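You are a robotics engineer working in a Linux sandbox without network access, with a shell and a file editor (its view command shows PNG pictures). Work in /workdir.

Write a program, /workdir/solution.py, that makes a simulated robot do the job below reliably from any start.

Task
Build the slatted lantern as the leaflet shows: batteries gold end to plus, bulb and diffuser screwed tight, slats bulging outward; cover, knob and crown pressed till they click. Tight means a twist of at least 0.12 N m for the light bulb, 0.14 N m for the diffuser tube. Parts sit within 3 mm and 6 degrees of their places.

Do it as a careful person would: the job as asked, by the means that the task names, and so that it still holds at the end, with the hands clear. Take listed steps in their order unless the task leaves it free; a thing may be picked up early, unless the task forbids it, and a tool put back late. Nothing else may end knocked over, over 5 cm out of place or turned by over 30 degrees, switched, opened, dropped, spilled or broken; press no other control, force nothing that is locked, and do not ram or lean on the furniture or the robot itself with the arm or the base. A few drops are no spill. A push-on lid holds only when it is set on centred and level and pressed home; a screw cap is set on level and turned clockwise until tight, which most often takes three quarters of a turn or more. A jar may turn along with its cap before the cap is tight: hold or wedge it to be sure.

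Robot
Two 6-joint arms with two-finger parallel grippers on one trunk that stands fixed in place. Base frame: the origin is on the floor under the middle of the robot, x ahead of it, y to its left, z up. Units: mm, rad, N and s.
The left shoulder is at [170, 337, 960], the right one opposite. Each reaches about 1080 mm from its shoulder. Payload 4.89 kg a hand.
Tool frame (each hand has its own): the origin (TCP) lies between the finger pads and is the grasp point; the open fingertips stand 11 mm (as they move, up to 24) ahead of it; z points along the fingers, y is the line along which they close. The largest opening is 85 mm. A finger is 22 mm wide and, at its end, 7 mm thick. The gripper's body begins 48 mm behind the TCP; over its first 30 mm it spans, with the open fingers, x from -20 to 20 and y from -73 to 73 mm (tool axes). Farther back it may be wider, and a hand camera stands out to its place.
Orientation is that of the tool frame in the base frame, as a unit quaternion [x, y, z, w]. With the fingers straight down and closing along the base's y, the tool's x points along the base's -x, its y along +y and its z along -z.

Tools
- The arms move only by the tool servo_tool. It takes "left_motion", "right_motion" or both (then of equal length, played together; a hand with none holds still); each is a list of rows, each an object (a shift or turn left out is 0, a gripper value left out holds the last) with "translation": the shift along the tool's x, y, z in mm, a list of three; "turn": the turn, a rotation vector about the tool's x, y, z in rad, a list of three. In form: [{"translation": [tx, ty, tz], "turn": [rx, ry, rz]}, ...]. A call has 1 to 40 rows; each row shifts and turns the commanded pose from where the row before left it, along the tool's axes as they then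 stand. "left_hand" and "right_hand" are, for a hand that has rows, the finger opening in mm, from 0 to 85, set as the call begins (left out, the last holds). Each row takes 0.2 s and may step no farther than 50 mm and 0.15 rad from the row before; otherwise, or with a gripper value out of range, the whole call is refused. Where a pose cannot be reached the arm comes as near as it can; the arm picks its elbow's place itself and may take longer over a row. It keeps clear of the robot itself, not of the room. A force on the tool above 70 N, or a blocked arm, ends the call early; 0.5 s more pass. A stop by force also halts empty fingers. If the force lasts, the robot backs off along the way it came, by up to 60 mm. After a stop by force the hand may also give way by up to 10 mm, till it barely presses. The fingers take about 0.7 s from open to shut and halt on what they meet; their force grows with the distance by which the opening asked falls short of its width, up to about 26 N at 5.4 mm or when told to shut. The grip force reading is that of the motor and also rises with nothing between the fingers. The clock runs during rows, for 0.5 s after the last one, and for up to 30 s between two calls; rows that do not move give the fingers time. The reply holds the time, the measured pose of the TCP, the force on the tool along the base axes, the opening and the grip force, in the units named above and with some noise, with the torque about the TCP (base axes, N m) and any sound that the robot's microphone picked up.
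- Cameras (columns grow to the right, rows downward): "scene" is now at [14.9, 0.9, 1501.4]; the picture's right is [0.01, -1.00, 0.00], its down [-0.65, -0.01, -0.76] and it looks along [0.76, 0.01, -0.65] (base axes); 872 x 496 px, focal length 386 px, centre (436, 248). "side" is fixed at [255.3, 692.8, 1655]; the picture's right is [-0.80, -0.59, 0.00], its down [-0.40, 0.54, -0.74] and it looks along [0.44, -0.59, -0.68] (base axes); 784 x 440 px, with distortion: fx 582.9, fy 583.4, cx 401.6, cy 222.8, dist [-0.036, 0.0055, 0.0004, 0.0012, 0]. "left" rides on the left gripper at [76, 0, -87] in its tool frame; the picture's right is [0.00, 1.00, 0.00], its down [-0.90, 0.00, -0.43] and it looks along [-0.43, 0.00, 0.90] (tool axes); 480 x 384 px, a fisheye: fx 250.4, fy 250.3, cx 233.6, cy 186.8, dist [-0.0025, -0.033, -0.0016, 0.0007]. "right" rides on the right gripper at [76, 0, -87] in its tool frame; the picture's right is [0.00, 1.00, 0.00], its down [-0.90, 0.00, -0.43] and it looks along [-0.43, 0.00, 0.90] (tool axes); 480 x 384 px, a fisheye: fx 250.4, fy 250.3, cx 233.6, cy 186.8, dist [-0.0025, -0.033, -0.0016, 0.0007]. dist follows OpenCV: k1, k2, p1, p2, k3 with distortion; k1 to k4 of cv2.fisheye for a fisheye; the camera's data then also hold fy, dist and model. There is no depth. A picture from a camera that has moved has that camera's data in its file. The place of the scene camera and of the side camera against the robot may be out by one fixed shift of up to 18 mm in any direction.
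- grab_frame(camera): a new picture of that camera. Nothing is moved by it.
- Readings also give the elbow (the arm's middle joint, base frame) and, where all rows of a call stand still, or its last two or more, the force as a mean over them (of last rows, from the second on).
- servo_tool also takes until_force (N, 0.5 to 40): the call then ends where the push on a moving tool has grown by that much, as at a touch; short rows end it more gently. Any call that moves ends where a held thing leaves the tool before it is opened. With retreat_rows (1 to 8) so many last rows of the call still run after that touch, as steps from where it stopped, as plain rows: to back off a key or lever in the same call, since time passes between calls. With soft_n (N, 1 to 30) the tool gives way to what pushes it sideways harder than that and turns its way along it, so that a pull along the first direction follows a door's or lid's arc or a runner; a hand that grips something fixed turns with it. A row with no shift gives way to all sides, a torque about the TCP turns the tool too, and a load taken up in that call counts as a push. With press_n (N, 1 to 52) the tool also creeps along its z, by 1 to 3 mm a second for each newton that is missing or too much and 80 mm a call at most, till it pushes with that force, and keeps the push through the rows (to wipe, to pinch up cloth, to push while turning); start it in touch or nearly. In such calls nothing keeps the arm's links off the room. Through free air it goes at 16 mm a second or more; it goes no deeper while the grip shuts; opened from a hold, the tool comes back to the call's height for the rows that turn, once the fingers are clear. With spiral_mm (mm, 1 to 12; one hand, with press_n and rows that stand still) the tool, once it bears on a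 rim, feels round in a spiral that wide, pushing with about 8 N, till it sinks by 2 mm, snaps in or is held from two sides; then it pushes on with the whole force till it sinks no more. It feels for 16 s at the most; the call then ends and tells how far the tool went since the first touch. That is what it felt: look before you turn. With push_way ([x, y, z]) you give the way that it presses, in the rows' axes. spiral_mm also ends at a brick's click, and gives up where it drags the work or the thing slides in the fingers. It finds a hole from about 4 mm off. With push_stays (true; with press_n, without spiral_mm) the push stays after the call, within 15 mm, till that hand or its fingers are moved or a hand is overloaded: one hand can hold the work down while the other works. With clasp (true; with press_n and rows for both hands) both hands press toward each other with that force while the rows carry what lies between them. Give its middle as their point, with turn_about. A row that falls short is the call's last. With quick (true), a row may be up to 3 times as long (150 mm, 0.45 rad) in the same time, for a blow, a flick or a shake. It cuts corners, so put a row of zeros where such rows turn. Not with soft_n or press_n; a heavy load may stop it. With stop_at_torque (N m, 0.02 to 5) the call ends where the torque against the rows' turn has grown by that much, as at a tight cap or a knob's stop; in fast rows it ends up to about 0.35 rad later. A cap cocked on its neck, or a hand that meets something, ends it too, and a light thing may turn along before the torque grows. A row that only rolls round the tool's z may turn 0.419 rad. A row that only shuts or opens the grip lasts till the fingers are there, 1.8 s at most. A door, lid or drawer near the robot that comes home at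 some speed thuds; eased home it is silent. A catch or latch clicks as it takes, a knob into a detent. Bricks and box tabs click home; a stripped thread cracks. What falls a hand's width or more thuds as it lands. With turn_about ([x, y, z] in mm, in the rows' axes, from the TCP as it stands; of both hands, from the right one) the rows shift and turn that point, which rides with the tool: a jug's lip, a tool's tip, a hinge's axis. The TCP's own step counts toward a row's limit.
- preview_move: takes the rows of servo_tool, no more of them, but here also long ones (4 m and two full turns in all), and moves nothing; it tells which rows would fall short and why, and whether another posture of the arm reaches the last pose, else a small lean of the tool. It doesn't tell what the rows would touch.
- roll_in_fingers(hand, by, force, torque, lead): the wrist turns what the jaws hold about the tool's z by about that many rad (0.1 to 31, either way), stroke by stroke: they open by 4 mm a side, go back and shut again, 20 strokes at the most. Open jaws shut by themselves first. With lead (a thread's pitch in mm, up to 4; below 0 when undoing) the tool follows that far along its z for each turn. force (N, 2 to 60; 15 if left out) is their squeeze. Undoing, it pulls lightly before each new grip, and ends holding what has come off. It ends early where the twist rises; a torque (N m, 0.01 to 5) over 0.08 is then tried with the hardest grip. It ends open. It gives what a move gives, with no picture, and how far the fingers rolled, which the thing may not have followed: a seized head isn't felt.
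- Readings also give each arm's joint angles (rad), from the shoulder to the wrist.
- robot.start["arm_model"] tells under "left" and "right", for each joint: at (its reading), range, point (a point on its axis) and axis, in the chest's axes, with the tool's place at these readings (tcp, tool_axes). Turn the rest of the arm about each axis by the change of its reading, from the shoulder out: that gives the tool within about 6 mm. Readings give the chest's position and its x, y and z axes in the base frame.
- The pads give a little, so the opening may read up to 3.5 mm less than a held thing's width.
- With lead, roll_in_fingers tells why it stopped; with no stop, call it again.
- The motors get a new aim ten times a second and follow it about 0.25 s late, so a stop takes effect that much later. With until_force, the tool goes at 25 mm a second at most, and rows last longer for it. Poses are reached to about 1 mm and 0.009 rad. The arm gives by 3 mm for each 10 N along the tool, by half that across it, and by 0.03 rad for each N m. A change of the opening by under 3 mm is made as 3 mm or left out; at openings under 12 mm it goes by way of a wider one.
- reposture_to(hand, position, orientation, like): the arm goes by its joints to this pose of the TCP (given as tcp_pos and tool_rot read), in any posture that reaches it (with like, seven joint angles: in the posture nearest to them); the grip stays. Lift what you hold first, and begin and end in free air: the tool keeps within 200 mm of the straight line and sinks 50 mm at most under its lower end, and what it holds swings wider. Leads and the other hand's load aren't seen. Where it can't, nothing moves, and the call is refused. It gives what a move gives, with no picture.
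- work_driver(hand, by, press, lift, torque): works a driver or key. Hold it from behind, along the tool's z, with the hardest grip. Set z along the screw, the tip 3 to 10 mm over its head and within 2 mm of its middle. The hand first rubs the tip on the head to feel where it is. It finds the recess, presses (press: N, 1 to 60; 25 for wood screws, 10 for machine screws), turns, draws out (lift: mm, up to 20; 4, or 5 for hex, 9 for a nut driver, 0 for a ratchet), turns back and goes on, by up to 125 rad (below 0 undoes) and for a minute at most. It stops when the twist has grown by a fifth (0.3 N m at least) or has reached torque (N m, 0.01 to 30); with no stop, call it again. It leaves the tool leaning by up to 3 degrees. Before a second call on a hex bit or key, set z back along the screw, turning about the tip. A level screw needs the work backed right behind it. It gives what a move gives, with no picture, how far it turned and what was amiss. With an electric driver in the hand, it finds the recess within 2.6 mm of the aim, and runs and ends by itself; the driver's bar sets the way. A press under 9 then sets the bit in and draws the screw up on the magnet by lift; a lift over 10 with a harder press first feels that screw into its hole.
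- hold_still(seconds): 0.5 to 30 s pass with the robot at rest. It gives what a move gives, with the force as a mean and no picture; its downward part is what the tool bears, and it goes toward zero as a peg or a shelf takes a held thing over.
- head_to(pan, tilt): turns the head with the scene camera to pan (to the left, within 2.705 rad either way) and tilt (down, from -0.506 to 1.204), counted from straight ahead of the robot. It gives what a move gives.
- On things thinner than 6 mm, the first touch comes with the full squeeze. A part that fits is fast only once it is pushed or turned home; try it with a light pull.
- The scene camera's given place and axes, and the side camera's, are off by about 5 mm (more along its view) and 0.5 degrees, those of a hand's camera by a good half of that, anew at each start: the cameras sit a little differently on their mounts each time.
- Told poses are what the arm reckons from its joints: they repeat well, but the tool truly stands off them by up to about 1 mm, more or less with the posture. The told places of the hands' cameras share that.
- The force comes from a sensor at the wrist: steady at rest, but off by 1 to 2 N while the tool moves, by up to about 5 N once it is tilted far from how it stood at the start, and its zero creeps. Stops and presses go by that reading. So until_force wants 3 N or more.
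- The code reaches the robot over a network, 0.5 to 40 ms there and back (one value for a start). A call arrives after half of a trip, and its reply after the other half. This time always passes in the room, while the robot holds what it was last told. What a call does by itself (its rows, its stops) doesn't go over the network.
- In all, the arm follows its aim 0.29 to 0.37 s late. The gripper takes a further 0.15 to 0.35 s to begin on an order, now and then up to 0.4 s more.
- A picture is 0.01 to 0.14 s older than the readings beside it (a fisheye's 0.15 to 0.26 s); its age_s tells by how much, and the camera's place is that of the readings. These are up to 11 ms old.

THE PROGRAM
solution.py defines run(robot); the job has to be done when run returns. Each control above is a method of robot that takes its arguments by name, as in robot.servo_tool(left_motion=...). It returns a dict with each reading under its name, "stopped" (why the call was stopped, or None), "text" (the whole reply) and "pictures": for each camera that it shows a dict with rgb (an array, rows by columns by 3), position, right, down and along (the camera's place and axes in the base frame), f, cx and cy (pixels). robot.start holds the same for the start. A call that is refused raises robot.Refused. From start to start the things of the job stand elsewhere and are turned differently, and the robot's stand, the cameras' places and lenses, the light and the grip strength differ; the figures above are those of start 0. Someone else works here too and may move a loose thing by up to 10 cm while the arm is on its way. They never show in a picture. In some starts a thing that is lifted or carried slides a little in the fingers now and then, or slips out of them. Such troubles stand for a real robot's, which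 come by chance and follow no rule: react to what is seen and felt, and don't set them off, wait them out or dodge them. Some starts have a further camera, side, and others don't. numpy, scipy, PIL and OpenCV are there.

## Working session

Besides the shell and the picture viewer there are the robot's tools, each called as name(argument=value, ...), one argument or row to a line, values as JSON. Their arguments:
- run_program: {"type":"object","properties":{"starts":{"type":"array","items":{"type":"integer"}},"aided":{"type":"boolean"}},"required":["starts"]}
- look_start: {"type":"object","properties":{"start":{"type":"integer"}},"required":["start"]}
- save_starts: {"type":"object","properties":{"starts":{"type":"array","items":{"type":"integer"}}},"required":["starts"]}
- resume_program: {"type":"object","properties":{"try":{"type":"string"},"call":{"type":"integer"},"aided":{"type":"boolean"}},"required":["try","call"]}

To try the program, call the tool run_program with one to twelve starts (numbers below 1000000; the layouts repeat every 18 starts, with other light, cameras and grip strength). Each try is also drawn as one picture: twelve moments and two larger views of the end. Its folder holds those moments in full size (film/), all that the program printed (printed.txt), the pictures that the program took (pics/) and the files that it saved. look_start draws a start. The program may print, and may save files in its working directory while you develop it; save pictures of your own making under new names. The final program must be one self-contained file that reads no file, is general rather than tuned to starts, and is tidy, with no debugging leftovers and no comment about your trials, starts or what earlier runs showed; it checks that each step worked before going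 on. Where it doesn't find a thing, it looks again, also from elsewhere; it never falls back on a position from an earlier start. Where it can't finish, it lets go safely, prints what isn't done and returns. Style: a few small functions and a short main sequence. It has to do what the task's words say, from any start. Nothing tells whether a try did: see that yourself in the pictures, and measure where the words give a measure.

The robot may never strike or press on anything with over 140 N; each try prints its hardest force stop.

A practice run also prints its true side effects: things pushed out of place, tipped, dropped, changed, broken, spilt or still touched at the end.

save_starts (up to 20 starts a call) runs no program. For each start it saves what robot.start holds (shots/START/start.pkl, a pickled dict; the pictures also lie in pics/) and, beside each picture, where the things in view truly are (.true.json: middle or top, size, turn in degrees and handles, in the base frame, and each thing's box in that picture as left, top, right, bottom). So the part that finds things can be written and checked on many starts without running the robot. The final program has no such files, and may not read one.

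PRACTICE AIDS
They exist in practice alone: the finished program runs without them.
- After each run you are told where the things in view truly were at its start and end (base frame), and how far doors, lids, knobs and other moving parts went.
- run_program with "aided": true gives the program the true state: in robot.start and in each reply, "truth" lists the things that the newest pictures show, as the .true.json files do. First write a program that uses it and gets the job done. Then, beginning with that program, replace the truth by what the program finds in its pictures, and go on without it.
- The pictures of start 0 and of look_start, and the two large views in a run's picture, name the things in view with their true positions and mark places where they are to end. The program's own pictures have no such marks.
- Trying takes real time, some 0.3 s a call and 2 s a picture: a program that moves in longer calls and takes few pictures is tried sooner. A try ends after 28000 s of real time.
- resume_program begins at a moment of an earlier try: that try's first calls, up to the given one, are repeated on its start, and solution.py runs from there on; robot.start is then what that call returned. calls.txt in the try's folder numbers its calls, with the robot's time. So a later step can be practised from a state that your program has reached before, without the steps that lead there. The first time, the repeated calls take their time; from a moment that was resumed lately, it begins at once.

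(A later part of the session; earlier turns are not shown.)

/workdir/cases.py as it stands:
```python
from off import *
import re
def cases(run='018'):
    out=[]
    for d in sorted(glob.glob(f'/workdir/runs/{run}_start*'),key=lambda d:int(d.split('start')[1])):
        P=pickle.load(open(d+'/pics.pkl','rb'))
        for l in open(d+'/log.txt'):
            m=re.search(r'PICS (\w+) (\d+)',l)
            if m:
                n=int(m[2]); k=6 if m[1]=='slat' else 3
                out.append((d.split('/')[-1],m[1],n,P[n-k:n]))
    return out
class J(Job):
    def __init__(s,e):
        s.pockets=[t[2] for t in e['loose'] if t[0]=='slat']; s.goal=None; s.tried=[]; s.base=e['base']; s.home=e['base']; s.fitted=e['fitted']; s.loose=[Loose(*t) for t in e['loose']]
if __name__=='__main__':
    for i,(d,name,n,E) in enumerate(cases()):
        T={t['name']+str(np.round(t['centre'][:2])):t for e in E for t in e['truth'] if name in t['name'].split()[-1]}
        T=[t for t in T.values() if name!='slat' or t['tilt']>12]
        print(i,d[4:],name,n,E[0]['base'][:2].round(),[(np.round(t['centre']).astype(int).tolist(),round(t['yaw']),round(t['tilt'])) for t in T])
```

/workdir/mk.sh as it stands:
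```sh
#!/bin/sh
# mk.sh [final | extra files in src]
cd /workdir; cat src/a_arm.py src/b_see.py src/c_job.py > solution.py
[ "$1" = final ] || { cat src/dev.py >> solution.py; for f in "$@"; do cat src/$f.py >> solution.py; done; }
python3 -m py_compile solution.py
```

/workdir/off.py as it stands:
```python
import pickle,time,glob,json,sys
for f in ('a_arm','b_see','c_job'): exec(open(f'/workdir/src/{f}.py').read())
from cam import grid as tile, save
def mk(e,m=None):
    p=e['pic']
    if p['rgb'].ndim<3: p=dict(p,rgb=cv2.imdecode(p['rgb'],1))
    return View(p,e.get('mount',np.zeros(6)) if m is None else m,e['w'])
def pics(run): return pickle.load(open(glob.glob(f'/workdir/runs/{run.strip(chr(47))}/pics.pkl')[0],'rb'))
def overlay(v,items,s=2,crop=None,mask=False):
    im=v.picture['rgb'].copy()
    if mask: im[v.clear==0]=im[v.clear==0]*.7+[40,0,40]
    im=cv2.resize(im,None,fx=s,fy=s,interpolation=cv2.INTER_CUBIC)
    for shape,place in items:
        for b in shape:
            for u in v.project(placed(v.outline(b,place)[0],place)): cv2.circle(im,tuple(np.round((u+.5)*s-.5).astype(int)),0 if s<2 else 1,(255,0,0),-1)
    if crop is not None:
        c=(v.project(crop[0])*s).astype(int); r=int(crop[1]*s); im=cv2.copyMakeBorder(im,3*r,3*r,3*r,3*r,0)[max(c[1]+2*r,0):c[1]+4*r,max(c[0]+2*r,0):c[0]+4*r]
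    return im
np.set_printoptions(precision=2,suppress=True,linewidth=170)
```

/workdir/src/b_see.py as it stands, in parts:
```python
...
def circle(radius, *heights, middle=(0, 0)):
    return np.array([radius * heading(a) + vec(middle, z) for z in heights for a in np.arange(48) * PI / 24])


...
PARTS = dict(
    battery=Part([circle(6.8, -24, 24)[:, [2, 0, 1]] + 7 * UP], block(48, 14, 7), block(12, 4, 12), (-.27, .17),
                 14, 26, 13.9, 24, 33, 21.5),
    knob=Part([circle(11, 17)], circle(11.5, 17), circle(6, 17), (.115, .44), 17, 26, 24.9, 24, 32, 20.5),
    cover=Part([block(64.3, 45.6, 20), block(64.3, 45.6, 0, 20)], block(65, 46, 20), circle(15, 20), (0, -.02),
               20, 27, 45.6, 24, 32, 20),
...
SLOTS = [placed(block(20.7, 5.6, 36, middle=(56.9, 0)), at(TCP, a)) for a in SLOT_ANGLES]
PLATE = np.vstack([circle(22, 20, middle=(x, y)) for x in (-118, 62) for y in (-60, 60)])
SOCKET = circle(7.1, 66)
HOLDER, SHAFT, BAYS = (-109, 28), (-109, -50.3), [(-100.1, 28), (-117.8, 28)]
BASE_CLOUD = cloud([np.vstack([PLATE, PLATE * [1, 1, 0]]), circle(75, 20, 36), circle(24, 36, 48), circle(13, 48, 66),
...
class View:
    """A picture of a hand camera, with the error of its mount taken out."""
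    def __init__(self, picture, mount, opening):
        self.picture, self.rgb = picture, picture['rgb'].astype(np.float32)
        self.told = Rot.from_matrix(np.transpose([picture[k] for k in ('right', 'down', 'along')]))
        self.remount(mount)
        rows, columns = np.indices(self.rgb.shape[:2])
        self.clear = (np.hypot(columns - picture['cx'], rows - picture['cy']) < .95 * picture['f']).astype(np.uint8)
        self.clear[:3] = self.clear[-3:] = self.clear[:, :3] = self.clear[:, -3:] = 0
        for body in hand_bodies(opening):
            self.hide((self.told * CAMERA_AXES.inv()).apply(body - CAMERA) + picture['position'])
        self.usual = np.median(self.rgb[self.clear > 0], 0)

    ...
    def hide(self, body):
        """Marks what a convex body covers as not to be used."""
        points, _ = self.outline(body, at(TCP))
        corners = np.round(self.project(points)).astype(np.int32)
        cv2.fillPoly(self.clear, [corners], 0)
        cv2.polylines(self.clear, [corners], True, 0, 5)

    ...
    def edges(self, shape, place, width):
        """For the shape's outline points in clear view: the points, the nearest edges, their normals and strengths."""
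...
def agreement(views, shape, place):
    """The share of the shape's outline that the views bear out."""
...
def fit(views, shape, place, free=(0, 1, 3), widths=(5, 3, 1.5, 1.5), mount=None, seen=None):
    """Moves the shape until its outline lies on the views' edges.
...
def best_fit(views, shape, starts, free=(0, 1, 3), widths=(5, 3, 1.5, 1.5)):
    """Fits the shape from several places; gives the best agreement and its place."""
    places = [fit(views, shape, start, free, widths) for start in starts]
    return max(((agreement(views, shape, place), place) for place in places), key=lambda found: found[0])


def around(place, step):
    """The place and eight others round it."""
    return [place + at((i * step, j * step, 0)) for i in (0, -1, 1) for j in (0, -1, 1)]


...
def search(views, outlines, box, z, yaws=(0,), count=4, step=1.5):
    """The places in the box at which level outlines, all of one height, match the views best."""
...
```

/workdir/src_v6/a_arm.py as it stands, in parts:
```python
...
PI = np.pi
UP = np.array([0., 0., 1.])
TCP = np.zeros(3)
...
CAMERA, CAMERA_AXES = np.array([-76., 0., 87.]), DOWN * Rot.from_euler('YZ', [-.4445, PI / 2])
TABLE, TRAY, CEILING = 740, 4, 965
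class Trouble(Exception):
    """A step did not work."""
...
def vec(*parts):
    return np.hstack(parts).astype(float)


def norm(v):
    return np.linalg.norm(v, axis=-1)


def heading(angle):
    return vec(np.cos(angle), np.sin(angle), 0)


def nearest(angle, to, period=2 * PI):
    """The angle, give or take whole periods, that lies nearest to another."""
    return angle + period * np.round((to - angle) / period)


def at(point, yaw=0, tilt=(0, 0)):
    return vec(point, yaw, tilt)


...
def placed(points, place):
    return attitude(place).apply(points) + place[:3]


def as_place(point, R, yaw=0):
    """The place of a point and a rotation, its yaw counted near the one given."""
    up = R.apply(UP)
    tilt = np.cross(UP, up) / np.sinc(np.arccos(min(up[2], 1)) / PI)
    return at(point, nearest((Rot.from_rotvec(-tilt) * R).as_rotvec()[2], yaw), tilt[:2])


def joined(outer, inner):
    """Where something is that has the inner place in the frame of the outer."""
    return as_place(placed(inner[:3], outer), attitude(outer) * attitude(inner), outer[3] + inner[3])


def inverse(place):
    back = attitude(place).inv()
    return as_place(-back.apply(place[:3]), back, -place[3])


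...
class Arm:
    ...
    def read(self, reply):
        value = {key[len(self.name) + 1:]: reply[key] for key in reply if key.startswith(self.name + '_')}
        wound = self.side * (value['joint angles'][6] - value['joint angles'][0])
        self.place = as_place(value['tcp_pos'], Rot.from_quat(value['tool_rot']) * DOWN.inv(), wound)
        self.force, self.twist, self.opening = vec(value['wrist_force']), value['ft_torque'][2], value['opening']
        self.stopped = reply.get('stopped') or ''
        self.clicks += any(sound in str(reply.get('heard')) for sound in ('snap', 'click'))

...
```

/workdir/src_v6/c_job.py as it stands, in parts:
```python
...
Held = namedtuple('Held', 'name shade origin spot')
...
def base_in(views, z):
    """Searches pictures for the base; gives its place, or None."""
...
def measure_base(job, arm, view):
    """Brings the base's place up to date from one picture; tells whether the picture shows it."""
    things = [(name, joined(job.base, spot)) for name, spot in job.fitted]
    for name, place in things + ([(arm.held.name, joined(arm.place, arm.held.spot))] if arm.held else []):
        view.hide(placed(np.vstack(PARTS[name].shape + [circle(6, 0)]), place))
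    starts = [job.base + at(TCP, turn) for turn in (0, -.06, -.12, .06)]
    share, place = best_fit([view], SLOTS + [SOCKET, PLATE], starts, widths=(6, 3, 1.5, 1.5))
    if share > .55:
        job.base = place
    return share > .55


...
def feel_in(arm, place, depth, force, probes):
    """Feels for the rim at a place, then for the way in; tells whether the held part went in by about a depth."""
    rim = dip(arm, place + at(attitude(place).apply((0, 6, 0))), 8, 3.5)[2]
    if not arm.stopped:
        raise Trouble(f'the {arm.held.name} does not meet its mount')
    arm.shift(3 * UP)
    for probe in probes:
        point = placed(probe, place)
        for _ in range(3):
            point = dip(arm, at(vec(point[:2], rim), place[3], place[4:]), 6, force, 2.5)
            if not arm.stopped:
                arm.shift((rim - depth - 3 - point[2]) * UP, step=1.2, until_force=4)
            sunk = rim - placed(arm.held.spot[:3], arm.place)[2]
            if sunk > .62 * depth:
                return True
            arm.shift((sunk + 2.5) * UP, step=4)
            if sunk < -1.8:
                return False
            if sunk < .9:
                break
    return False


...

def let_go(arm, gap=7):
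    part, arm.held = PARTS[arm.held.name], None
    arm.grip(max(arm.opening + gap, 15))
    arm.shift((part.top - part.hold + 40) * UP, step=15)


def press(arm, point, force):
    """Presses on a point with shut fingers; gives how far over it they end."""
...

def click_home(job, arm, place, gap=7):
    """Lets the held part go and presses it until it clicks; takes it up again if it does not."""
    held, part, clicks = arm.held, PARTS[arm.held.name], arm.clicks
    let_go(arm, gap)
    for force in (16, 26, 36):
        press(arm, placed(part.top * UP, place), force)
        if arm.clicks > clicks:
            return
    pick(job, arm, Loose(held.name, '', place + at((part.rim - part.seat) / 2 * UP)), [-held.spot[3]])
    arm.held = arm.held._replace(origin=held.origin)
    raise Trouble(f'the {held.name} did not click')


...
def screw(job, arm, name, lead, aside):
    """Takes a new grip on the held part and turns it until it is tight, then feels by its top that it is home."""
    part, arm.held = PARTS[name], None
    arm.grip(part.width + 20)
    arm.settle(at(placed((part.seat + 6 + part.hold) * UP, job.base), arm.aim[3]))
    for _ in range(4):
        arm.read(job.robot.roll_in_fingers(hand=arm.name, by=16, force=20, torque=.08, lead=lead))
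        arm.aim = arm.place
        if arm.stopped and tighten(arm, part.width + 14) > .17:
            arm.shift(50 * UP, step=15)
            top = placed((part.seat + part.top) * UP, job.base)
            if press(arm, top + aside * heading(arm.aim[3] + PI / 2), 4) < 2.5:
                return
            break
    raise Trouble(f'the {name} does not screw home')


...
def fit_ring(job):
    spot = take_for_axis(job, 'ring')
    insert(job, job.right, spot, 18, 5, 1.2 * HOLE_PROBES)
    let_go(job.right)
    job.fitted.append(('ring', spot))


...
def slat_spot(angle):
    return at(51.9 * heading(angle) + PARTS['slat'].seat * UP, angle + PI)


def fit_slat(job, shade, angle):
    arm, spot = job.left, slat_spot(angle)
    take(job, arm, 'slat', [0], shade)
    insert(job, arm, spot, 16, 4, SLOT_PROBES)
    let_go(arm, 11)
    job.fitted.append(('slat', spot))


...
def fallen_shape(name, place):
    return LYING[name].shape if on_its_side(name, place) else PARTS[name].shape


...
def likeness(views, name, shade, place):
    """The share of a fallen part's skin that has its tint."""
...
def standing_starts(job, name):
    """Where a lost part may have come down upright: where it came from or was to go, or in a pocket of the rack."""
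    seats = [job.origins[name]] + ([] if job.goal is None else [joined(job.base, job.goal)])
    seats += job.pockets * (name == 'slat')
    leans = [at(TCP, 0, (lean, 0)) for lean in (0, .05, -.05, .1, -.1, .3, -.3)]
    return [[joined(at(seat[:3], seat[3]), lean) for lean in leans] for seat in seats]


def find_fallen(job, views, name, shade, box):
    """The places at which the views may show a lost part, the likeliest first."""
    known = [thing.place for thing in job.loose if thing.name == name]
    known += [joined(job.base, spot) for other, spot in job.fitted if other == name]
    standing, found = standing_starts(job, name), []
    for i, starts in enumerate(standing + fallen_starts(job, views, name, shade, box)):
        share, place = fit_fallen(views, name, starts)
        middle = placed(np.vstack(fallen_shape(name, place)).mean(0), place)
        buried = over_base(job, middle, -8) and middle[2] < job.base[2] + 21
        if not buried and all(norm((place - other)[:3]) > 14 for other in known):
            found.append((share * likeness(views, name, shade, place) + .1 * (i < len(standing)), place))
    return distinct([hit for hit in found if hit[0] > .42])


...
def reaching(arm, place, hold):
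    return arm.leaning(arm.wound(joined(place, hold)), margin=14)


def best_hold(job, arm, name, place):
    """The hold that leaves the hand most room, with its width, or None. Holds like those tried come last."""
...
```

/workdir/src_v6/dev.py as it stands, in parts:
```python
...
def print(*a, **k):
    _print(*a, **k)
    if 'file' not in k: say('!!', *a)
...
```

View /workdir/v.png

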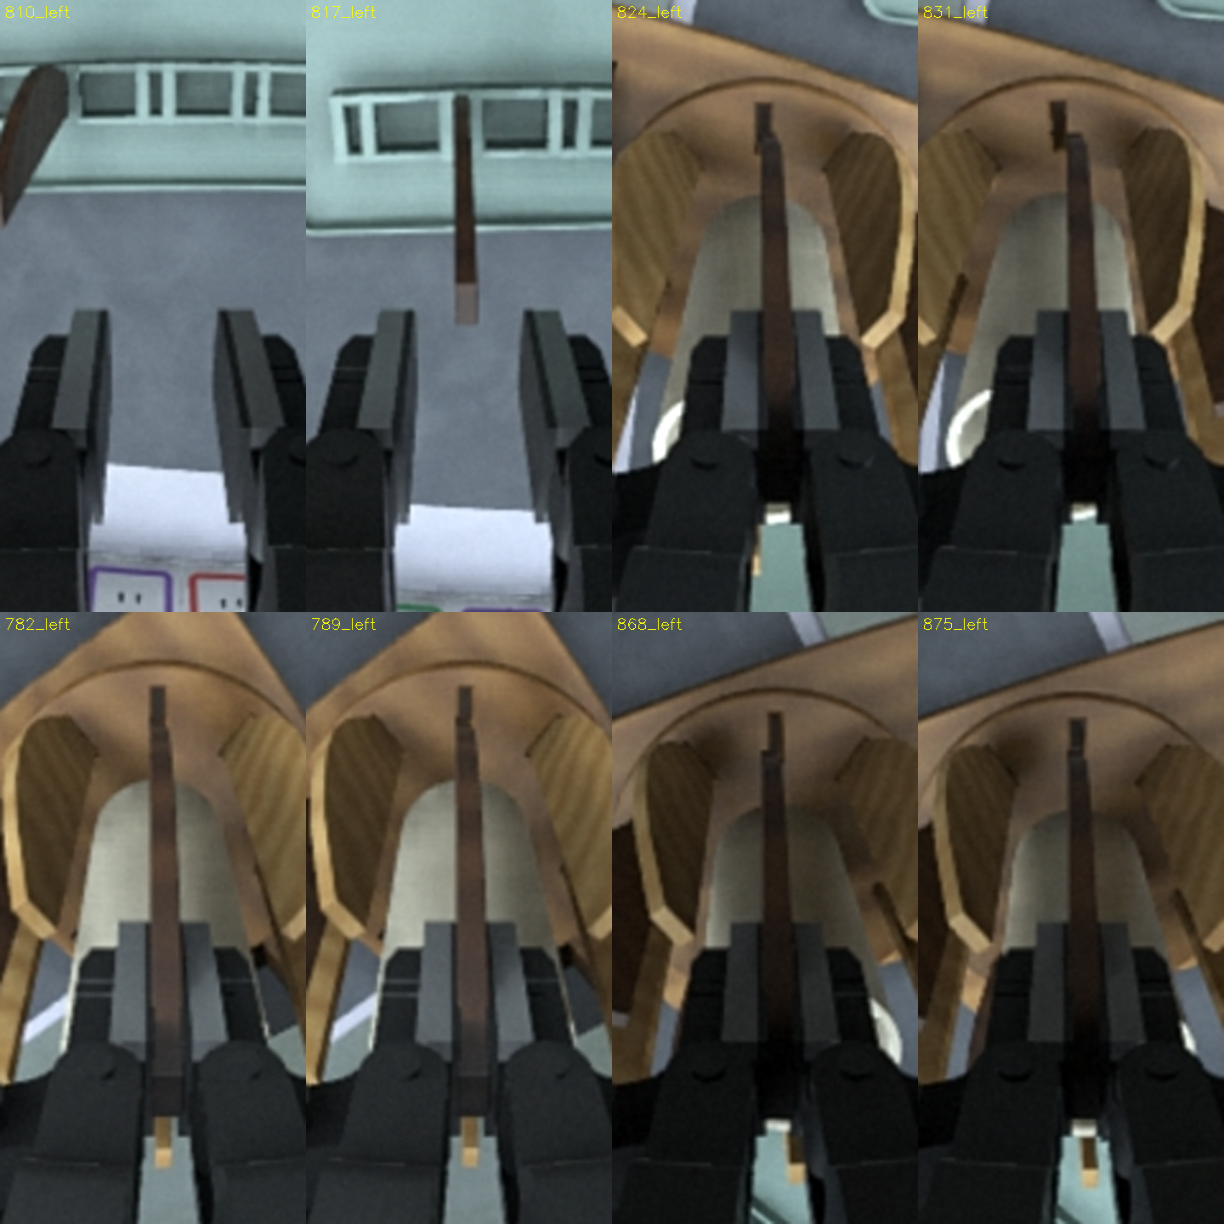

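```bash
cd /workdir && cat > rp.py <<'E'
# replay of the left hand's base measurements from the pictures of an unaided run
from off import *
import os
def load(run):
    out=[]
    for f in sorted(glob.glob(f'/workdir/runs/{run}/pics/*.json'),key=lambda f:int(os.path.basename(f).split('_')[0])):
        n,cam=os.path.basename(f)[:-5].split('_')
        if cam in('left','right') and int(n)>0:
            p={k:(np.array(v) if isinstance(v,list) else v) for k,v in json.load(open(f)).items()}; p['rgb']=cv2.imread(f[:-5]+'.png')[...,::-1].copy(); out.append((int(n),cam,p))
    return out
def calib(pp):
    vs=[View(p,np.zeros(6),85) for p in pp[:7]]; base=base_in(vs[:2],TABLE); vs=vs[2:]
    mount,seen=np.zeros(6),[best_fit([v],SLOTS,around(base,6))[1] for v in vs]
    base=fit(vs,SLOTS+[SOCKET],base,(0,1,2,3),(12,3,2,1.5,1.5),mount,seen); return base,mount
def hand_of(v):
    R=v.told*CAMERA_AXES.inv(); return as_place(v.picture['position']-R.apply(CAMERA),R)
if __name__=='__main__':
    L=load('024_start49'); left=[(n,p) for n,c,p in L if c=='left']; base,mount=calib([p for n,p in left]); print(base,mount)
    pickle.dump((base,mount),open('c49.pkl','wb'))
    class A: pass
    job=A(); job.base=at((758,-34,base[2]),np.radians(-7)); job.fitted=[('tube',at(34.5*UP)),('knob',at(vec(SHAFT,20.5))),('cover',at(vec(HOLDER,20),PI/2))]
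    sl=left[10:]
    for k in range(0,len(sl),4):
        for n,p in sl[k+2:k+4]:
            v=View(p,mount,4.8); arm=A(); arm.place=hand_of(v); arm.held=Held('slat','',None,at(-129*UP))
            ok=measure_base(job,arm,v); print(n,ok,job.base[:4].round(3),round(agreement([v],SLOTS+[SOCKET,PLATE],job.base),2),len(v.edges(SLOTS+[SOCKET,PLATE],job.base,2)[0]))
            if n in(824,831): pickle.dump((v,job.base.copy()),open(f'v{n}.pkl','wb'))
        a=np.arctan2(*placed(arm.place[:3],inverse(job.base))[1::-1]); job.fitted.append(('slat',slat_spot(nearest(0,a,PI/5))))
E
sed -i 's/^np.set_printoptions(precision=2/np.set_printoptions(precision=3/' off.py; python3 rp.py
```

```text
[926.415 -36.236 739.649  -0.017   0.      0.   ] [-3.206  1.461  5.825  0.002  0.006 -0.001]
513 True [759.054 -34.085 739.649  -0.117] 0.92 216
517 True [758.948 -34.056 739.649  -0.117] 0.93 202
558 True [758.805 -33.706 739.649  -0.119] 0.89 161
566 True [758.736 -33.606 739.649  -0.121] 0.89 158
602 True [758.873 -34.18  739.649  -0.116] 0.88 155
607 True [759.205 -34.22  739.649  -0.117] 0.88 154
645 True [757.847 -33.8   739.649  -0.123] 0.81 188
652 True [757.969 -33.732 739.649  -0.125] 0.8 180
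689 True [758.591 -33.812 739.649  -0.111] 0.83 142
697 True [758.619 -33.677 739.649  -0.111] 0.83 140
733 True [759.342 -34.017 739.649  -0.115] 0.88 86
739 True [759.389 -34.03  739.649  -0.117] 0.89 84
782 True [759.306 -33.867 739.649  -0.116] 0.84 93
789 True [759.184 -34.008 739.649  -0.117] 0.86 92
824 True [762.222 -33.583 739.649  -0.139] 0.73 76
831 True [759.189 -33.667 739.649  -0.117] 0.68 87
868 True [758.596 -33.763 739.649  -0.119] 0.72 78
875 True [758.475 -33.618 739.649  -0.118] 0.71 75
913 True [758.744 -34.225 739.649  -0.115] 0.76 79
920 True [758.463 -34.215 739.649  -0.122] 0.75 79
```

```bash
cd /workdir && cat > t36.py <<'E'
from off import *
ims=[]
for n in (824,831):
    v,b=pickle.load(open(f'v{n}.pkl','rb')); true=at((759,-33.9,739.65),-.117)
    ims.append(overlay(v,[(SLOTS+[SOCKET,PLATE,circle(75,36)],true)],3,(placed(36*UP,true)+(0,30,0),120),True))
cv2.imwrite('v.png',np.hstack(ims)[...,::-1])
E
python3 t36.py
```

```text
(no output)
```

View /workdir/v.png

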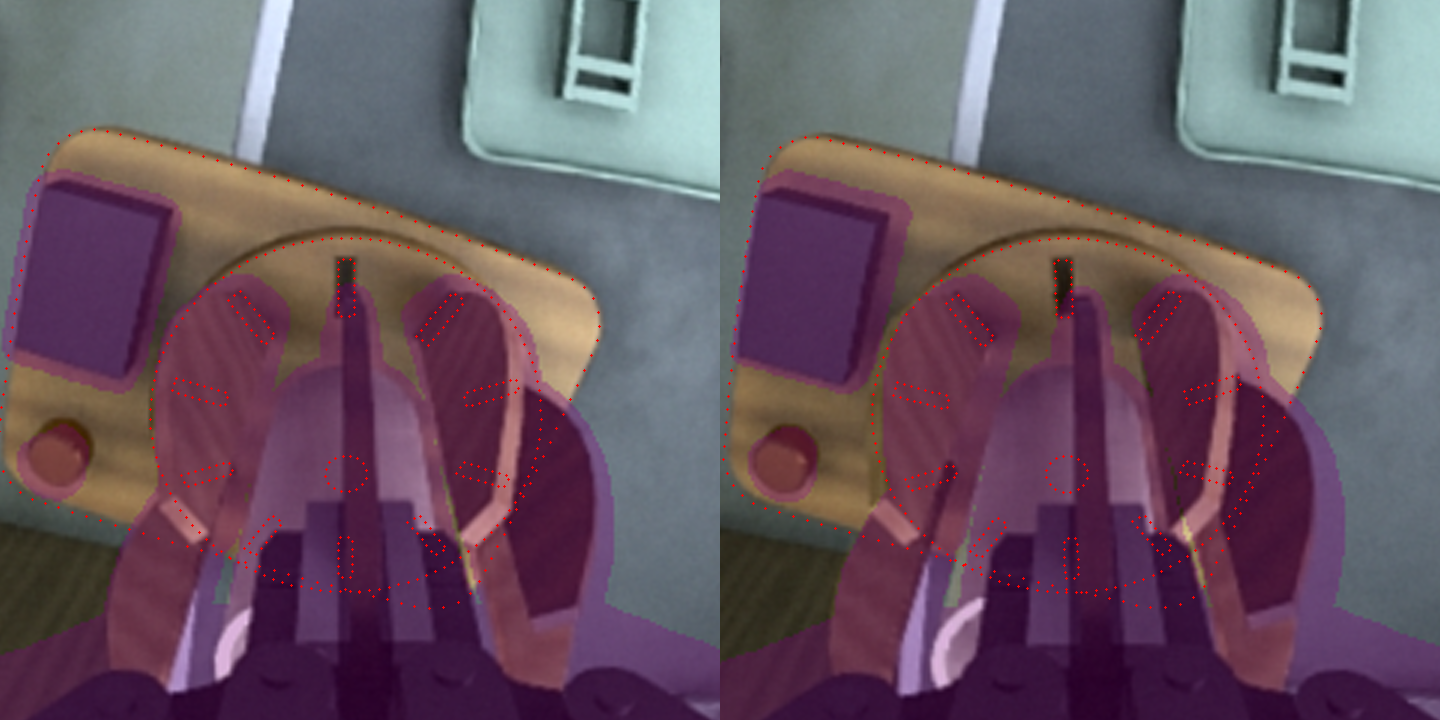

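```bash
cd /workdir
cat > t37.py <<'E'
# builds the test set of slat-phase base views
from rp import *
class A: pass
S=[]
for run in sys.argv[2:]:
    L=load(run); left=[(n,p) for n,c,p in L if c=='left']; base,mount=calib([p for n,p in left])
    views=[(n,View(p,mount,4.8)) for n,p in left[10:]]
    if not views: continue
    over=[(n,v) for n,v in views if abs(hand_of(v)[2]-base[2]-205)<32 and hand_of(v)[1]<base[1]+75]
    v0=over[0][1]; h=hand_of(v0); ax=placed((51.9,0,0),h)
    b=best_fit([v0],SLOTS+[PLATE],[at(vec(ax[:2],base[2]),base[3]+t) for t in np.arange(-.2,.21,.05)],widths=(6,3,1.5,1.5))[1]
    fitted=[('tube',at(34.5*UP)),('knob',at(vec(SHAFT,20.5))),('cover',at(vec(HOLDER,20),PI/2))]; prev=None; items=[]
    for n,v in over:
        a=nearest(0,np.arctan2(*placed(hand_of(v)[:3],inverse(b))[1::-1]),PI/5)
        if prev is not None and abs(a-prev)>.1: fitted=fitted+[('slat',slat_spot(prev))]
        prev=a; items.append((n,dict(v.picture,rgb=cv2.imencode('.png',v.picture['rgb'])[1]),fitted,a))
    S.append((run,b,mount,items)); print(run,b[:4],len(items),flush=True)
pickle.dump(S,open(sys.argv[1],'wb'))
E
(python3 t37.py sA.pkl 024_start48 024_start49 024_start50 024_start51 024_start52 024_start53 022_start39 022_start42 > o1.txt 2>&1 &
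python3 t37.py sB.pkl 024_start54 024_start55 024_start56 024_start57 024_start59 022_start40 022_start45 022_start47 > o2.txt 2>&1; wait); cat o1.txt o2.txt
python3 - <<'E'
import re,glob,collections,numpy as np
D=collections.defaultdict(list)
for f in glob.glob('/workdir/runs/02[23]_start*/log.txt'):
    rim=None; last=None
    for l in open(f):
        m=re.search(r'touch \[(.*)\]',l)
        if m: rim=float(m[1].split()[2])
        m=re.search(r'\]   in (\S+)',l)
        if m: last=rim-float(m[1])
        m=re.search(r'DONE (\w+) ?(\w*)',l)
        if m and last is not None: D[m[1]+(m[2] if m[1]=='fit_cap' else '')].append(last); last=None
for k,v in D.items(): print(k,len(v),np.round(np.sort(v)[:5],1),np.round(np.median(v),1),np.round(max(v),1))
E
```

```text
024_start48 [790.865  60.826 740.206   0.052] 20
024_start49 [759.06  -34.035 739.649  -0.118] 20
024_start50 [806.311  39.985 740.694   0.004] 20
024_start51 [796.481  51.135 741.092   0.003] 20
024_start52 [797.274  50.341 740.254  -0.018] 20
024_start53 [797.984  55.428 741.959   0.043] 20
022_start39 [798.435  49.13  740.453  -0.036] 20
022_start42 [785.653   3.18  740.883  -0.141] 20
024_start54 [793.766  56.057 740.408   0.007] 20
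024_start55 [755.335 -41.014 739.039  -0.046] 20
024_start56 [775.079  -3.395 740.464   0.044] 20
024_start57 [800.565  51.317 739.406  -0.004] 20
024_start59 [732.954  -5.23  741.16   -3.058] 20
022_start40 [790.982   9.933 741.258  -0.011] 20
022_start45 [780.178  -2.293 740.52    0.032] 20
022_start47 [763.361  45.637 740.063  -0.068] 20
fit_ring 22 [17.6 17.7 17.7 17.8 17.8] 17.9 18.3
fit_tube 21 [14.6 17.5 17.5 17.6 17.7] 17.8 18.2
fit_slat 135 [15.6 15.7 15.7 15.7 15.7] 16.0 16.4
fit_capknob 13 [ 7.3  8.1 10.  10.1 10.2] 10.2 10.4
fit_capcover 13 [10.4 10.7 10.8 10.8 11.1] 11.3 12.7
fit_bulb 13 [7.1 7.2 7.2 7.2 7.2] 7.3 7.6
```

```bash
cd /workdir && cat > t38.py <<'E'
from rp import *
DISC=circle(75,36)
def cur(v,b):
    return best_fit([v],SLOTS+[SOCKET,PLATE],[b+at(TCP,t) for t in (0,-.06,-.12,.06)],widths=(6,3,1.5,1.5))
def disc(v,b):
    return best_fit([v],SLOTS+[SOCKET,PLATE,DISC],[b+at(TCP,t) for t in (0,-.06,-.12,.06)],widths=(6,3,1.5,1.5))
def two(v,b,extra=[]):
    shape=SLOTS+[SOCKET,PLATE]+extra
    places=[fit([v],shape,b+at(TCP,t),widths=(6,3,1.5,1.5)) for t in (0,-.06,-.12,.06)]+[fit([v],shape,b,widths=(1.5,1.5))]
    p=max(places,key=lambda p:agreement([v],SLOTS,p)+agreement([v],shape,p)); return agreement([v],shape,p),p
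def tilt(v,b,extra=[]):
    shape=SLOTS+[SOCKET,PLATE]+extra
    places=[fit([v],shape,b+at(TCP,t),(0,1,3,4,5),widths=(6,3,1.5,1.5)) for t in (0,-.06,-.12,.06)]+[fit([v],shape,b,(0,1,3,4,5),widths=(1.5,1.5))]
    p=max(places,key=lambda p:agreement([v],SLOTS,p)+agreement([v],shape,p)); return agreement([v],shape,p),p
def heavy(v,b):
    shape=SLOTS*3+[SOCKET,PLATE]
    places=[fit([v],shape,b+at(TCP,t),widths=(6,3,1.5,1.5)) for t in (0,-.06,-.12,.06)]+[fit([v],shape,b,widths=(1.5,1.5))]
    p=max(places,key=lambda p:agreement([v],shape,p)); return agreement([v],shape,p),p
M=dict(cur=cur,disc=disc,two=two,twodisc=lambda v,b:two(v,b,[DISC]),tilt=tilt,heavy=heavy)
rng=np.random.default_rng(0); R={k:[] for k in M}
for run,b,mount,items in pickle.load(open(sys.argv[1],'rb')):
    for n,p,fitted,a in items[8:]:
        v=View(dict(p,rgb=cv2.imdecode(p['rgb'],1)),mount,4.8)
        for name,pl in [(nm,joined(b,s)) for nm,s in fitted]+[('slat',joined(hand_of(v),at(-129*UP)))]: v.hide(placed(np.vstack(PARTS[name].shape+[circle(6,0)]),pl))
        slot=[SLOTS[int(round(a/(PI/5)))%10]]; ref=best_fit([v],slot,around(b,1.5),(0,1),(2,1.5,1.5))[1]
        mid=56.9*heading(a)+36*UP; side=heading(a+b[3]+PI/2)
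        b0=b+at(vec(rng.normal(0,.8,2),0),rng.normal(0,.005))
        for k,f in M.items():
            s,q=f(v,b0); R[k].append(((placed(mid,q)-placed(mid,ref))@side,s,run,n,norm((q-b)[:2])))
for k,r in R.items():
    e=np.array([x[0] for x in r]); print(k,'rms',e.std().round(2),'worst',[(round(float(x[0]),1),x[2][-2:],x[3]) for x in sorted(r,key=lambda x:-abs(x[0]))[:4]],'min share',round(min(x[1] for x in r),2),'max move',round(max(x[4] for x in r),1))
E
(time python3 t38.py sA.pkl > o1.txt 2>&1 & python3 t38.py sB.pkl > o2.txt 2>&1; wait) 2>&1 | grep real; cat o1.txt o2.txt
```

```text
real	1m6.801s
cur rms 0.67 worst [(-5.5, '49', 824), (0.9, '48', 780), (0.9, '48', 734), (-0.9, '48', 638)] min share 0.69 max move 3.2
disc rms 0.47 worst [(2.0, '49', 875), (-1.7, '49', 824), (-0.9, '48', 638), (0.9, '48', 734)] min share 0.74 max move 1.2
two rms 0.39 worst [(-1.2, '49', 824), (0.9, '48', 780), (0.9, '48', 734), (-0.9, '48', 638)] min share 0.64 max move 1.9
twodisc rms 0.39 worst [(-0.9, '48', 638), (0.9, '48', 734), (0.8, '52', 717), (0.8, '48', 780)] min share 0.74 max move 1.1
tilt rms 0.84 worst [(-4.7, '39', 862), (-4.3, '53', 887), (2.2, '52', 855), (-2.1, '39', 815)] min share 0.79 max move 1.9
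heavy rms 0.35 worst [(0.9, '48', 780), (-0.9, '52', 863), (0.9, '52', 717), (0.8, '48', 734)] min share 0.69 max move 1.4
cur rms 0.46 worst [(-1.6, '59', 901), (1.3, '59', 857), (-1.3, '59', 893), (-1.1, '56', 648)] min share 0.74 max move 2.0
disc rms 0.44 worst [(-1.5, '59', 901), (1.3, '59', 857), (-1.1, '59', 893), (-1.1, '56', 648)] min share 0.75 max move 1.7
two rms 0.45 worst [(-1.6, '59', 901), (1.3, '59', 857), (-1.3, '59', 893), (-1.1, '56', 648)] min share 0.74 max move 2.0
twodisc rms 0.43 worst [(-1.5, '59', 901), (-1.1, '56', 648), (1.0, '57', 722), (-1.0, '45', 739)] min share 0.71 max move 1.5
tilt rms 0.55 worst [(-1.8, '59', 901), (-1.7, '59', 893), (1.5, '59', 857), (-1.4, '40', 801)] min share 0.83 max move 2.1
heavy rms 0.42 worst [(-1.5, '59', 901), (1.3, '59', 857), (-1.2, '56', 648), (-1.1, '59', 893)] min share 0.76 max move 1.9
```

```bash
cd /workdir && python3 - <<'E'
s=open('t38.py').read()
s=s.replace("M=dict(cur=cur,disc=disc,two=two,twodisc=lambda v,b:two(v,b,[DISC]),tilt=tilt,heavy=heavy)",
"""def w(shape,narrow):
    def f(v,b):
        r=best_fit([v],shape,[b+at(TCP,t) for t in (0,-.06,-.12,.06)],widths=(6,3,1.5,1.5))
        return max(r,best_fit([v],shape,[b],widths=(1.5,1.5)),key=lambda x:x[0]) if narrow else r
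    return f
M=dict(h3d=w(SLOTS*3+[SOCKET,PLATE,DISC],0),h3dn=w(SLOTS*3+[SOCKET,PLATE,DISC],1),h2dn=w(SLOTS*2+[SOCKET,PLATE,DISC],1),h2d=w(SLOTS*2+[SOCKET,PLATE,DISC],0))""")
open('t38.py','w').write(s)
E
cat > t39.py <<'E'
from off import *
import collections
DISC=circle(75,36); R=collections.defaultdict(list)
for run in sys.argv[1:]:
    for k,e in enumerate(pics(run)):
        if e['caller'] not in('bring','tube_top','draw_near') or e['arm']=='left': continue
        v=mk(e); b=e['base']; held=e['held'] and Held(*e['held'])
        for name,pl in [(nm,joined(b,s)) for nm,s in e['fitted']]+([(held.name,joined(e['place'],held.spot))] if held else []): v.hide(placed(np.vstack(PARTS[name].shape+[circle(6,0)]),pl))
        st=[b+at(TCP,t) for t in (0,-.06,-.12,.06)]
        s0,p0=best_fit([v],SLOTS+[SOCKET,PLATE],st,widths=(6,3,1.5,1.5)); s1,p1=best_fit([v],SLOTS*2+[SOCKET,PLATE,DISC],st,widths=(6,3,1.5,1.5))
        key=held.name if held else e['caller']; pt=vec(-109,0,30) if key in('battery','knob','cover') else TCP
        R[key].append((s0,s1,norm(placed(pt,p0)-placed(pt,p1))))
for k,r in R.items(): r=np.array(r); print(k,len(r),'old share min',r[:,0].min().round(2),'new',r[:,1].min().round(2),'diff mean/max',r[:,2].mean().round(2),r[:,2].max().round(2))
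E
(python3 t38.py sA.pkl > o1.txt 2>&1 & python3 t38.py sB.pkl > o2.txt 2>&1; wait); cat o1.txt o2.txt
(python3 t39.py 022_start36 022_start39 022_start41 022_start42 022_start44 > o1.txt 2>&1 & python3 t39.py 022_start37 022_start38 022_start40 022_start45 022_start47 > o2.txt 2>&1; wait); cat o1.txt o2.txt
```

```text
h3d rms 0.34 worst [(-0.9, '52', 863), (0.8, '48', 780), (0.8, '48', 734), (0.8, '52', 717)] min share 0.69 max move 1.3
h3dn rms 0.34 worst [(-0.9, '52', 863), (0.8, '48', 780), (0.8, '48', 734), (0.8, '52', 717)] min share 0.69 max move 1.3
h2dn rms 0.36 worst [(0.9, '48', 734), (0.8, '52', 717), (-0.8, '48', 638), (0.8, '48', 780)] min share 0.76 max move 1.2
h2d rms 0.36 worst [(0.9, '48', 734), (0.8, '52', 717), (-0.8, '48', 638), (0.8, '48', 780)] min share 0.76 max move 1.3
h3d rms 0.42 worst [(-1.4, '59', 901), (1.3, '59', 857), (-1.1, '56', 648), (-1.0, '45', 739)] min share 0.75 max move 1.7
h3dn rms 0.41 worst [(-1.4, '59', 901), (1.3, '59', 857), (-1.1, '56', 648), (-1.0, '45', 739)] min share 0.75 max move 1.7
h2dn rms 0.42 worst [(-1.4, '59', 901), (1.2, '59', 857), (-1.1, '56', 648), (-1.0, '45', 739)] min share 0.75 max move 1.7
h2d rms 0.42 worst [(-1.4, '59', 901), (1.2, '59', 857), (-1.1, '56', 648), (-1.0, '59', 893)] min share 0.75 max move 1.7
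battery 23 old share min 0.43 new 0.42 diff mean/max 0.07 0.26
knob 10 old share min 0.77 new 0.81 diff mean/max 0.1 0.29
cover 10 old share min 0.81 new 0.82 diff mean/max 0.05 0.14
draw_near 14 old share min 0.89 new 0.91 diff mean/max 0.04 0.11
ring 10 old share min 0.7 new 0.76 diff mean/max 0.08 0.18
bulb 12 old share min 0.92 new 0.92 diff mean/max 0.02 0.04
tube 10 old share min 0.89 new 0.92 diff mean/max 0.04 0.07
tube_top 16 old share min 0.75 new 0.76 diff mean/max 0.4 2.08
crown 10 old share min 0.73 new 0.77 diff mean/max 0.68 1.94
battery 20 old share min 0.83 new 0.86 diff mean/max 0.04 0.09
knob 10 old share min 0.83 new 0.86 diff mean/max 0.07 0.14
cover 10 old share min 0.84 new 0.85 diff mean/max 0.02 0.03
draw_near 6 old share min 0.94 new 0.95 diff mean/max 0.03 0.05
ring 10 old share min 0.82 new 0.83 diff mean/max 0.05 0.08
bulb 10 old share min 0.93 new 0.92 diff mean/max 0.02 0.05
tube 10 old share min 0.94 new 0.94 diff mean/max 0.04 0.05
tube_top 10 old share min 0.85 new 0.83 diff mean/max 0.2 0.6
crown 10 old share min 0.85 new 0.88 diff mean/max 0.21 0.33
```

```bash
cd /workdir && python3 - <<'E'
def edit(p,pairs):
    s=open(p).read()
    for a,b in pairs:
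        assert s.count(a)==1,a
        s=s.replace(a,b)
    open(p,'w').write(s)
edit('src/b_see.py',[("SOCKET = circle(7.1, 66)\n","SOCKET, DISC = circle(7.1, 66), circle(75, 36)\n")])
edit('src/c_job.py',[
("    share, place = best_fit([view], SLOTS + [SOCKET, PLATE], starts, widths=(6, 3, 1.5, 1.5))\n",
 "    share, place = best_fit([view], 2 * SLOTS + [SOCKET, DISC, PLATE], starts, widths=(6, 3, 1.5, 1.5))\n"),
("            if sunk > .62 * depth:","            if sunk > max(.62 * depth, depth - 3.5):"),
('''def click_home(job, arm, place, gap=7):''','''def top_error(job, arm, name, spot, aside=0):
    """Touches the top of a part that has been let go, so far aside of its middle; gives by how much it is off."""
    top = placed(PARTS[name].top * UP, joined(job.base, spot))
    return abs(press(arm, top + aside * heading(arm.aim[3] + PI / 2), 4))


def release(job, arm, spot, gap, aside=0):
    """Lets the held part go in its mount, and feels that it stands there."""
    name, shade = arm.held[:2]
    let_go(arm, gap)
    if top_error(job, arm, name, spot, aside) > 4:
        job.lost = name, shade
        raise Trouble(f'the {name} does not stand in its place')


def click_home(job, arm, place, gap=7):'''),
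("def let_go(arm, gap=7):","def let_go(arm, gap):"),
("""            top = placed((part.seat + part.top) * UP, job.base)
            if press(arm, top + aside * heading(arm.aim[3] + PI / 2), 4) < 2.5:
""","""            if top_error(job, arm, name, at(part.seat * UP), aside) < 3:
"""),
("    let_go(job.right)\n","    release(job, job.right, spot, 7, 24)\n"),
("    let_go(arm, 11)\n","    release(job, arm, spot, 11)\n"),
('''def find_fallen(job, views, name, shade, box):''','''def tube_starts(job, views, box):
    """Where the views show the rim of a tube that stands on the table or on the base, and may lean."""
    part = PARTS['tube']
    hits = [hit for z in (0, 18, 36) for _, hit in search(views, [part.plan], box, job.base[2] + z, count=2)]
    leans = [joined(at(part.top * UP, 0, lean[:2]), at(-part.top * UP)) for lean in around(at(TCP), .15)]
    return [[joined(hit, lean) for lean in leans] for hit in hits]


def find_fallen(job, views, name, shade, box):'''),
("    standing, found = standing_starts(job, name), []\n",
 "    standing, found = standing_starts(job, name) + (tube_starts(job, views, box) if name == 'tube' else []), []\n"),
])
E
grep -n "off\b" runs/022_start*/log.txt | grep "pressed 4" | awk '{print $NF}' | sort -n | sed -n '1,3p;$p' | tr '\n' ' '
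cat > t40.py <<'E'
from rp import *
from cases import J
class A(Arm):
    def __init__(s,name): s.name,s.side=name,(1 if name=='left' else -1); st=pickle.load(open(glob.glob('shots/*/start.pkl')[0],'rb')); s.root=vec(st['arm_model'][name]['point'][0])+st['chest position']
arm=A('right'); ims=[]
L=load('024_start58'); right=[(n,p) for n,c,p in L if c=='right']; base,mount=calib([p for n,p in right])
V=[View(p,mount,85) for n,p in right if n in(389,391,394,396)]
e=dict(base=at((789,12,base[2])),fitted=[('ring',at(48*UP)),('bulb',at(46*UP))],loose=[('slat','pale',at((x+10,y,744))) for x in(779,879) for y in(153,196,240,285,327)]); cases=[(J(e),V)]
for s,k in ((36,53),(41,89),(42,77),(43,67)):
    P=pics(f'023_start{s}'); cases.append((J(P[k]),[mk(x) for x in P[k:k+4]]))
for job,V in cases:
    job.origins={'tube':at((900,-130,744))}; job.goal=at(34.5*UP); x,y=placed((-28,0,0),job.base)[:2]; t0=time.time()
    pl=find_fallen(job,V,'tube','',(x-240,x+260,y-500,y+200)); print(job.base[:3],round(time.time()-t0))
    for p in pl[:3]: h=best_hold(job,arm,'tube',p); print('  ',p.round(2),round(agreement(V,fallen_shape('tube',p),p),2),round(likeness(V,'tube','',p),2),h and reaching(arm,p,h[0]).round(1))
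    ims.append(overlay(V[2],[(fallen_shape('tube',pl[0]),pl[0])],2,(placed(70*UP,pl[0]),70)))
cv2.imwrite('v.png',np.hstack(ims)[...,::-1])
E
python3 t40.py
```

```text
-1.3 -1.2 -1.0 0.6 [789.     12.    740.833] 19
   [833.31  52.67 778.43   0.     0.     0.01] 0.84 1.0 [834.7  52.6 888.4   0.    0.   -0. ]
   [ 622.44 -371.82  777.2     0.01    1.58    0.01] 0.56 0.99 [ 623.  -436.9  786.6   -1.6    0.     0. ]
   [856.7   75.99 757.22   0.     0.01  -0.08] 0.42 1.0 [847.6  75.  866.8   0.    0.   -0.1]
[792.828  58.858 741.745] 20
   [766.71 110.8  777.6    0.     0.01   0.  ] 0.92 1.0 [767.  109.9 887.6   0.    0.    0. ]
   [677.34 301.63 777.02   0.01   1.6    0.01] 0.66 1.0 [674.9 236.4 784.6  -1.6   0.   -0.3]
   [677.73 266.02 775.88  -0.     1.56  -0.  ] 0.68 0.93 [677.6 181.1 786.6  -1.6  -0.    0. ]
[756.614  -4.261 740.042] 19
   [ 874.97 -190.72  772.22    1.78   -0.32    1.48] 0.87 1.0 [ 937.9 -177.2  785.9    0.2    0.    -0.1]
   [1029.1    21.67  744.32    0.      0.22   -0.01] 0.56 1.0 None
   [702.31 129.37 764.61   1.66  -0.14   1.57] 0.64 0.99 [807.2 135.9 773.5   0.1   0.3   0. ]
[782.058   8.404 739.961] 18
   [ 937.93 -172.55  775.24    1.72   -0.21    1.51] 0.84 1.0 [1001.8 -163.8  788.3    0.1    0.    -0.3]
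   [ 909.35 -177.81  770.08    1.72   -0.23    1.46] 0.69 1.0 [ 972.4 -168.1  786.1    0.2    0.    -0.2]
   [722.31 220.55 778.66  -0.     1.55  -0.  ] 0.6 0.98 [722.3 135.7 790.1  -1.6  -0.    0. ]
[791.381  61.304 740.307] 17
   [ 921.86 -131.23  744.44    0.     -0.     -0.  ] 0.73 1.0 [ 921.5 -131.1  854.4    0.     0.    -0. ]
   [686.43 331.66 744.14   0.     1.58  -0.  ] 0.72 1.0 [683.3 266.6 753.3  -1.6   0.   -0.3]
   [685.88 298.28 745.95   0.     1.6    0.01] 0.74 0.96 [683.1 233.1 753.9  -1.6   0.   -0.3]
```

```bash
cd /workdir && python3 t19.py 0 5 25 2>&1 | grep -E '!!|->|Error' ; ./mk.sh
```

```text
  -> None [ 800. -300.  965.    0.    0.    0.] 191 0 5
  -> [  -0.    0. -129.    0.    0.    0.] [ 640.   -0. 1070.   -0.    0.   -0.] 205 72 16
  -> [  0.     0.   -48.    -3.14   0.    -0.  ] [ 640.    0. 1070.    0.    0.    0.] 183 71 17
```

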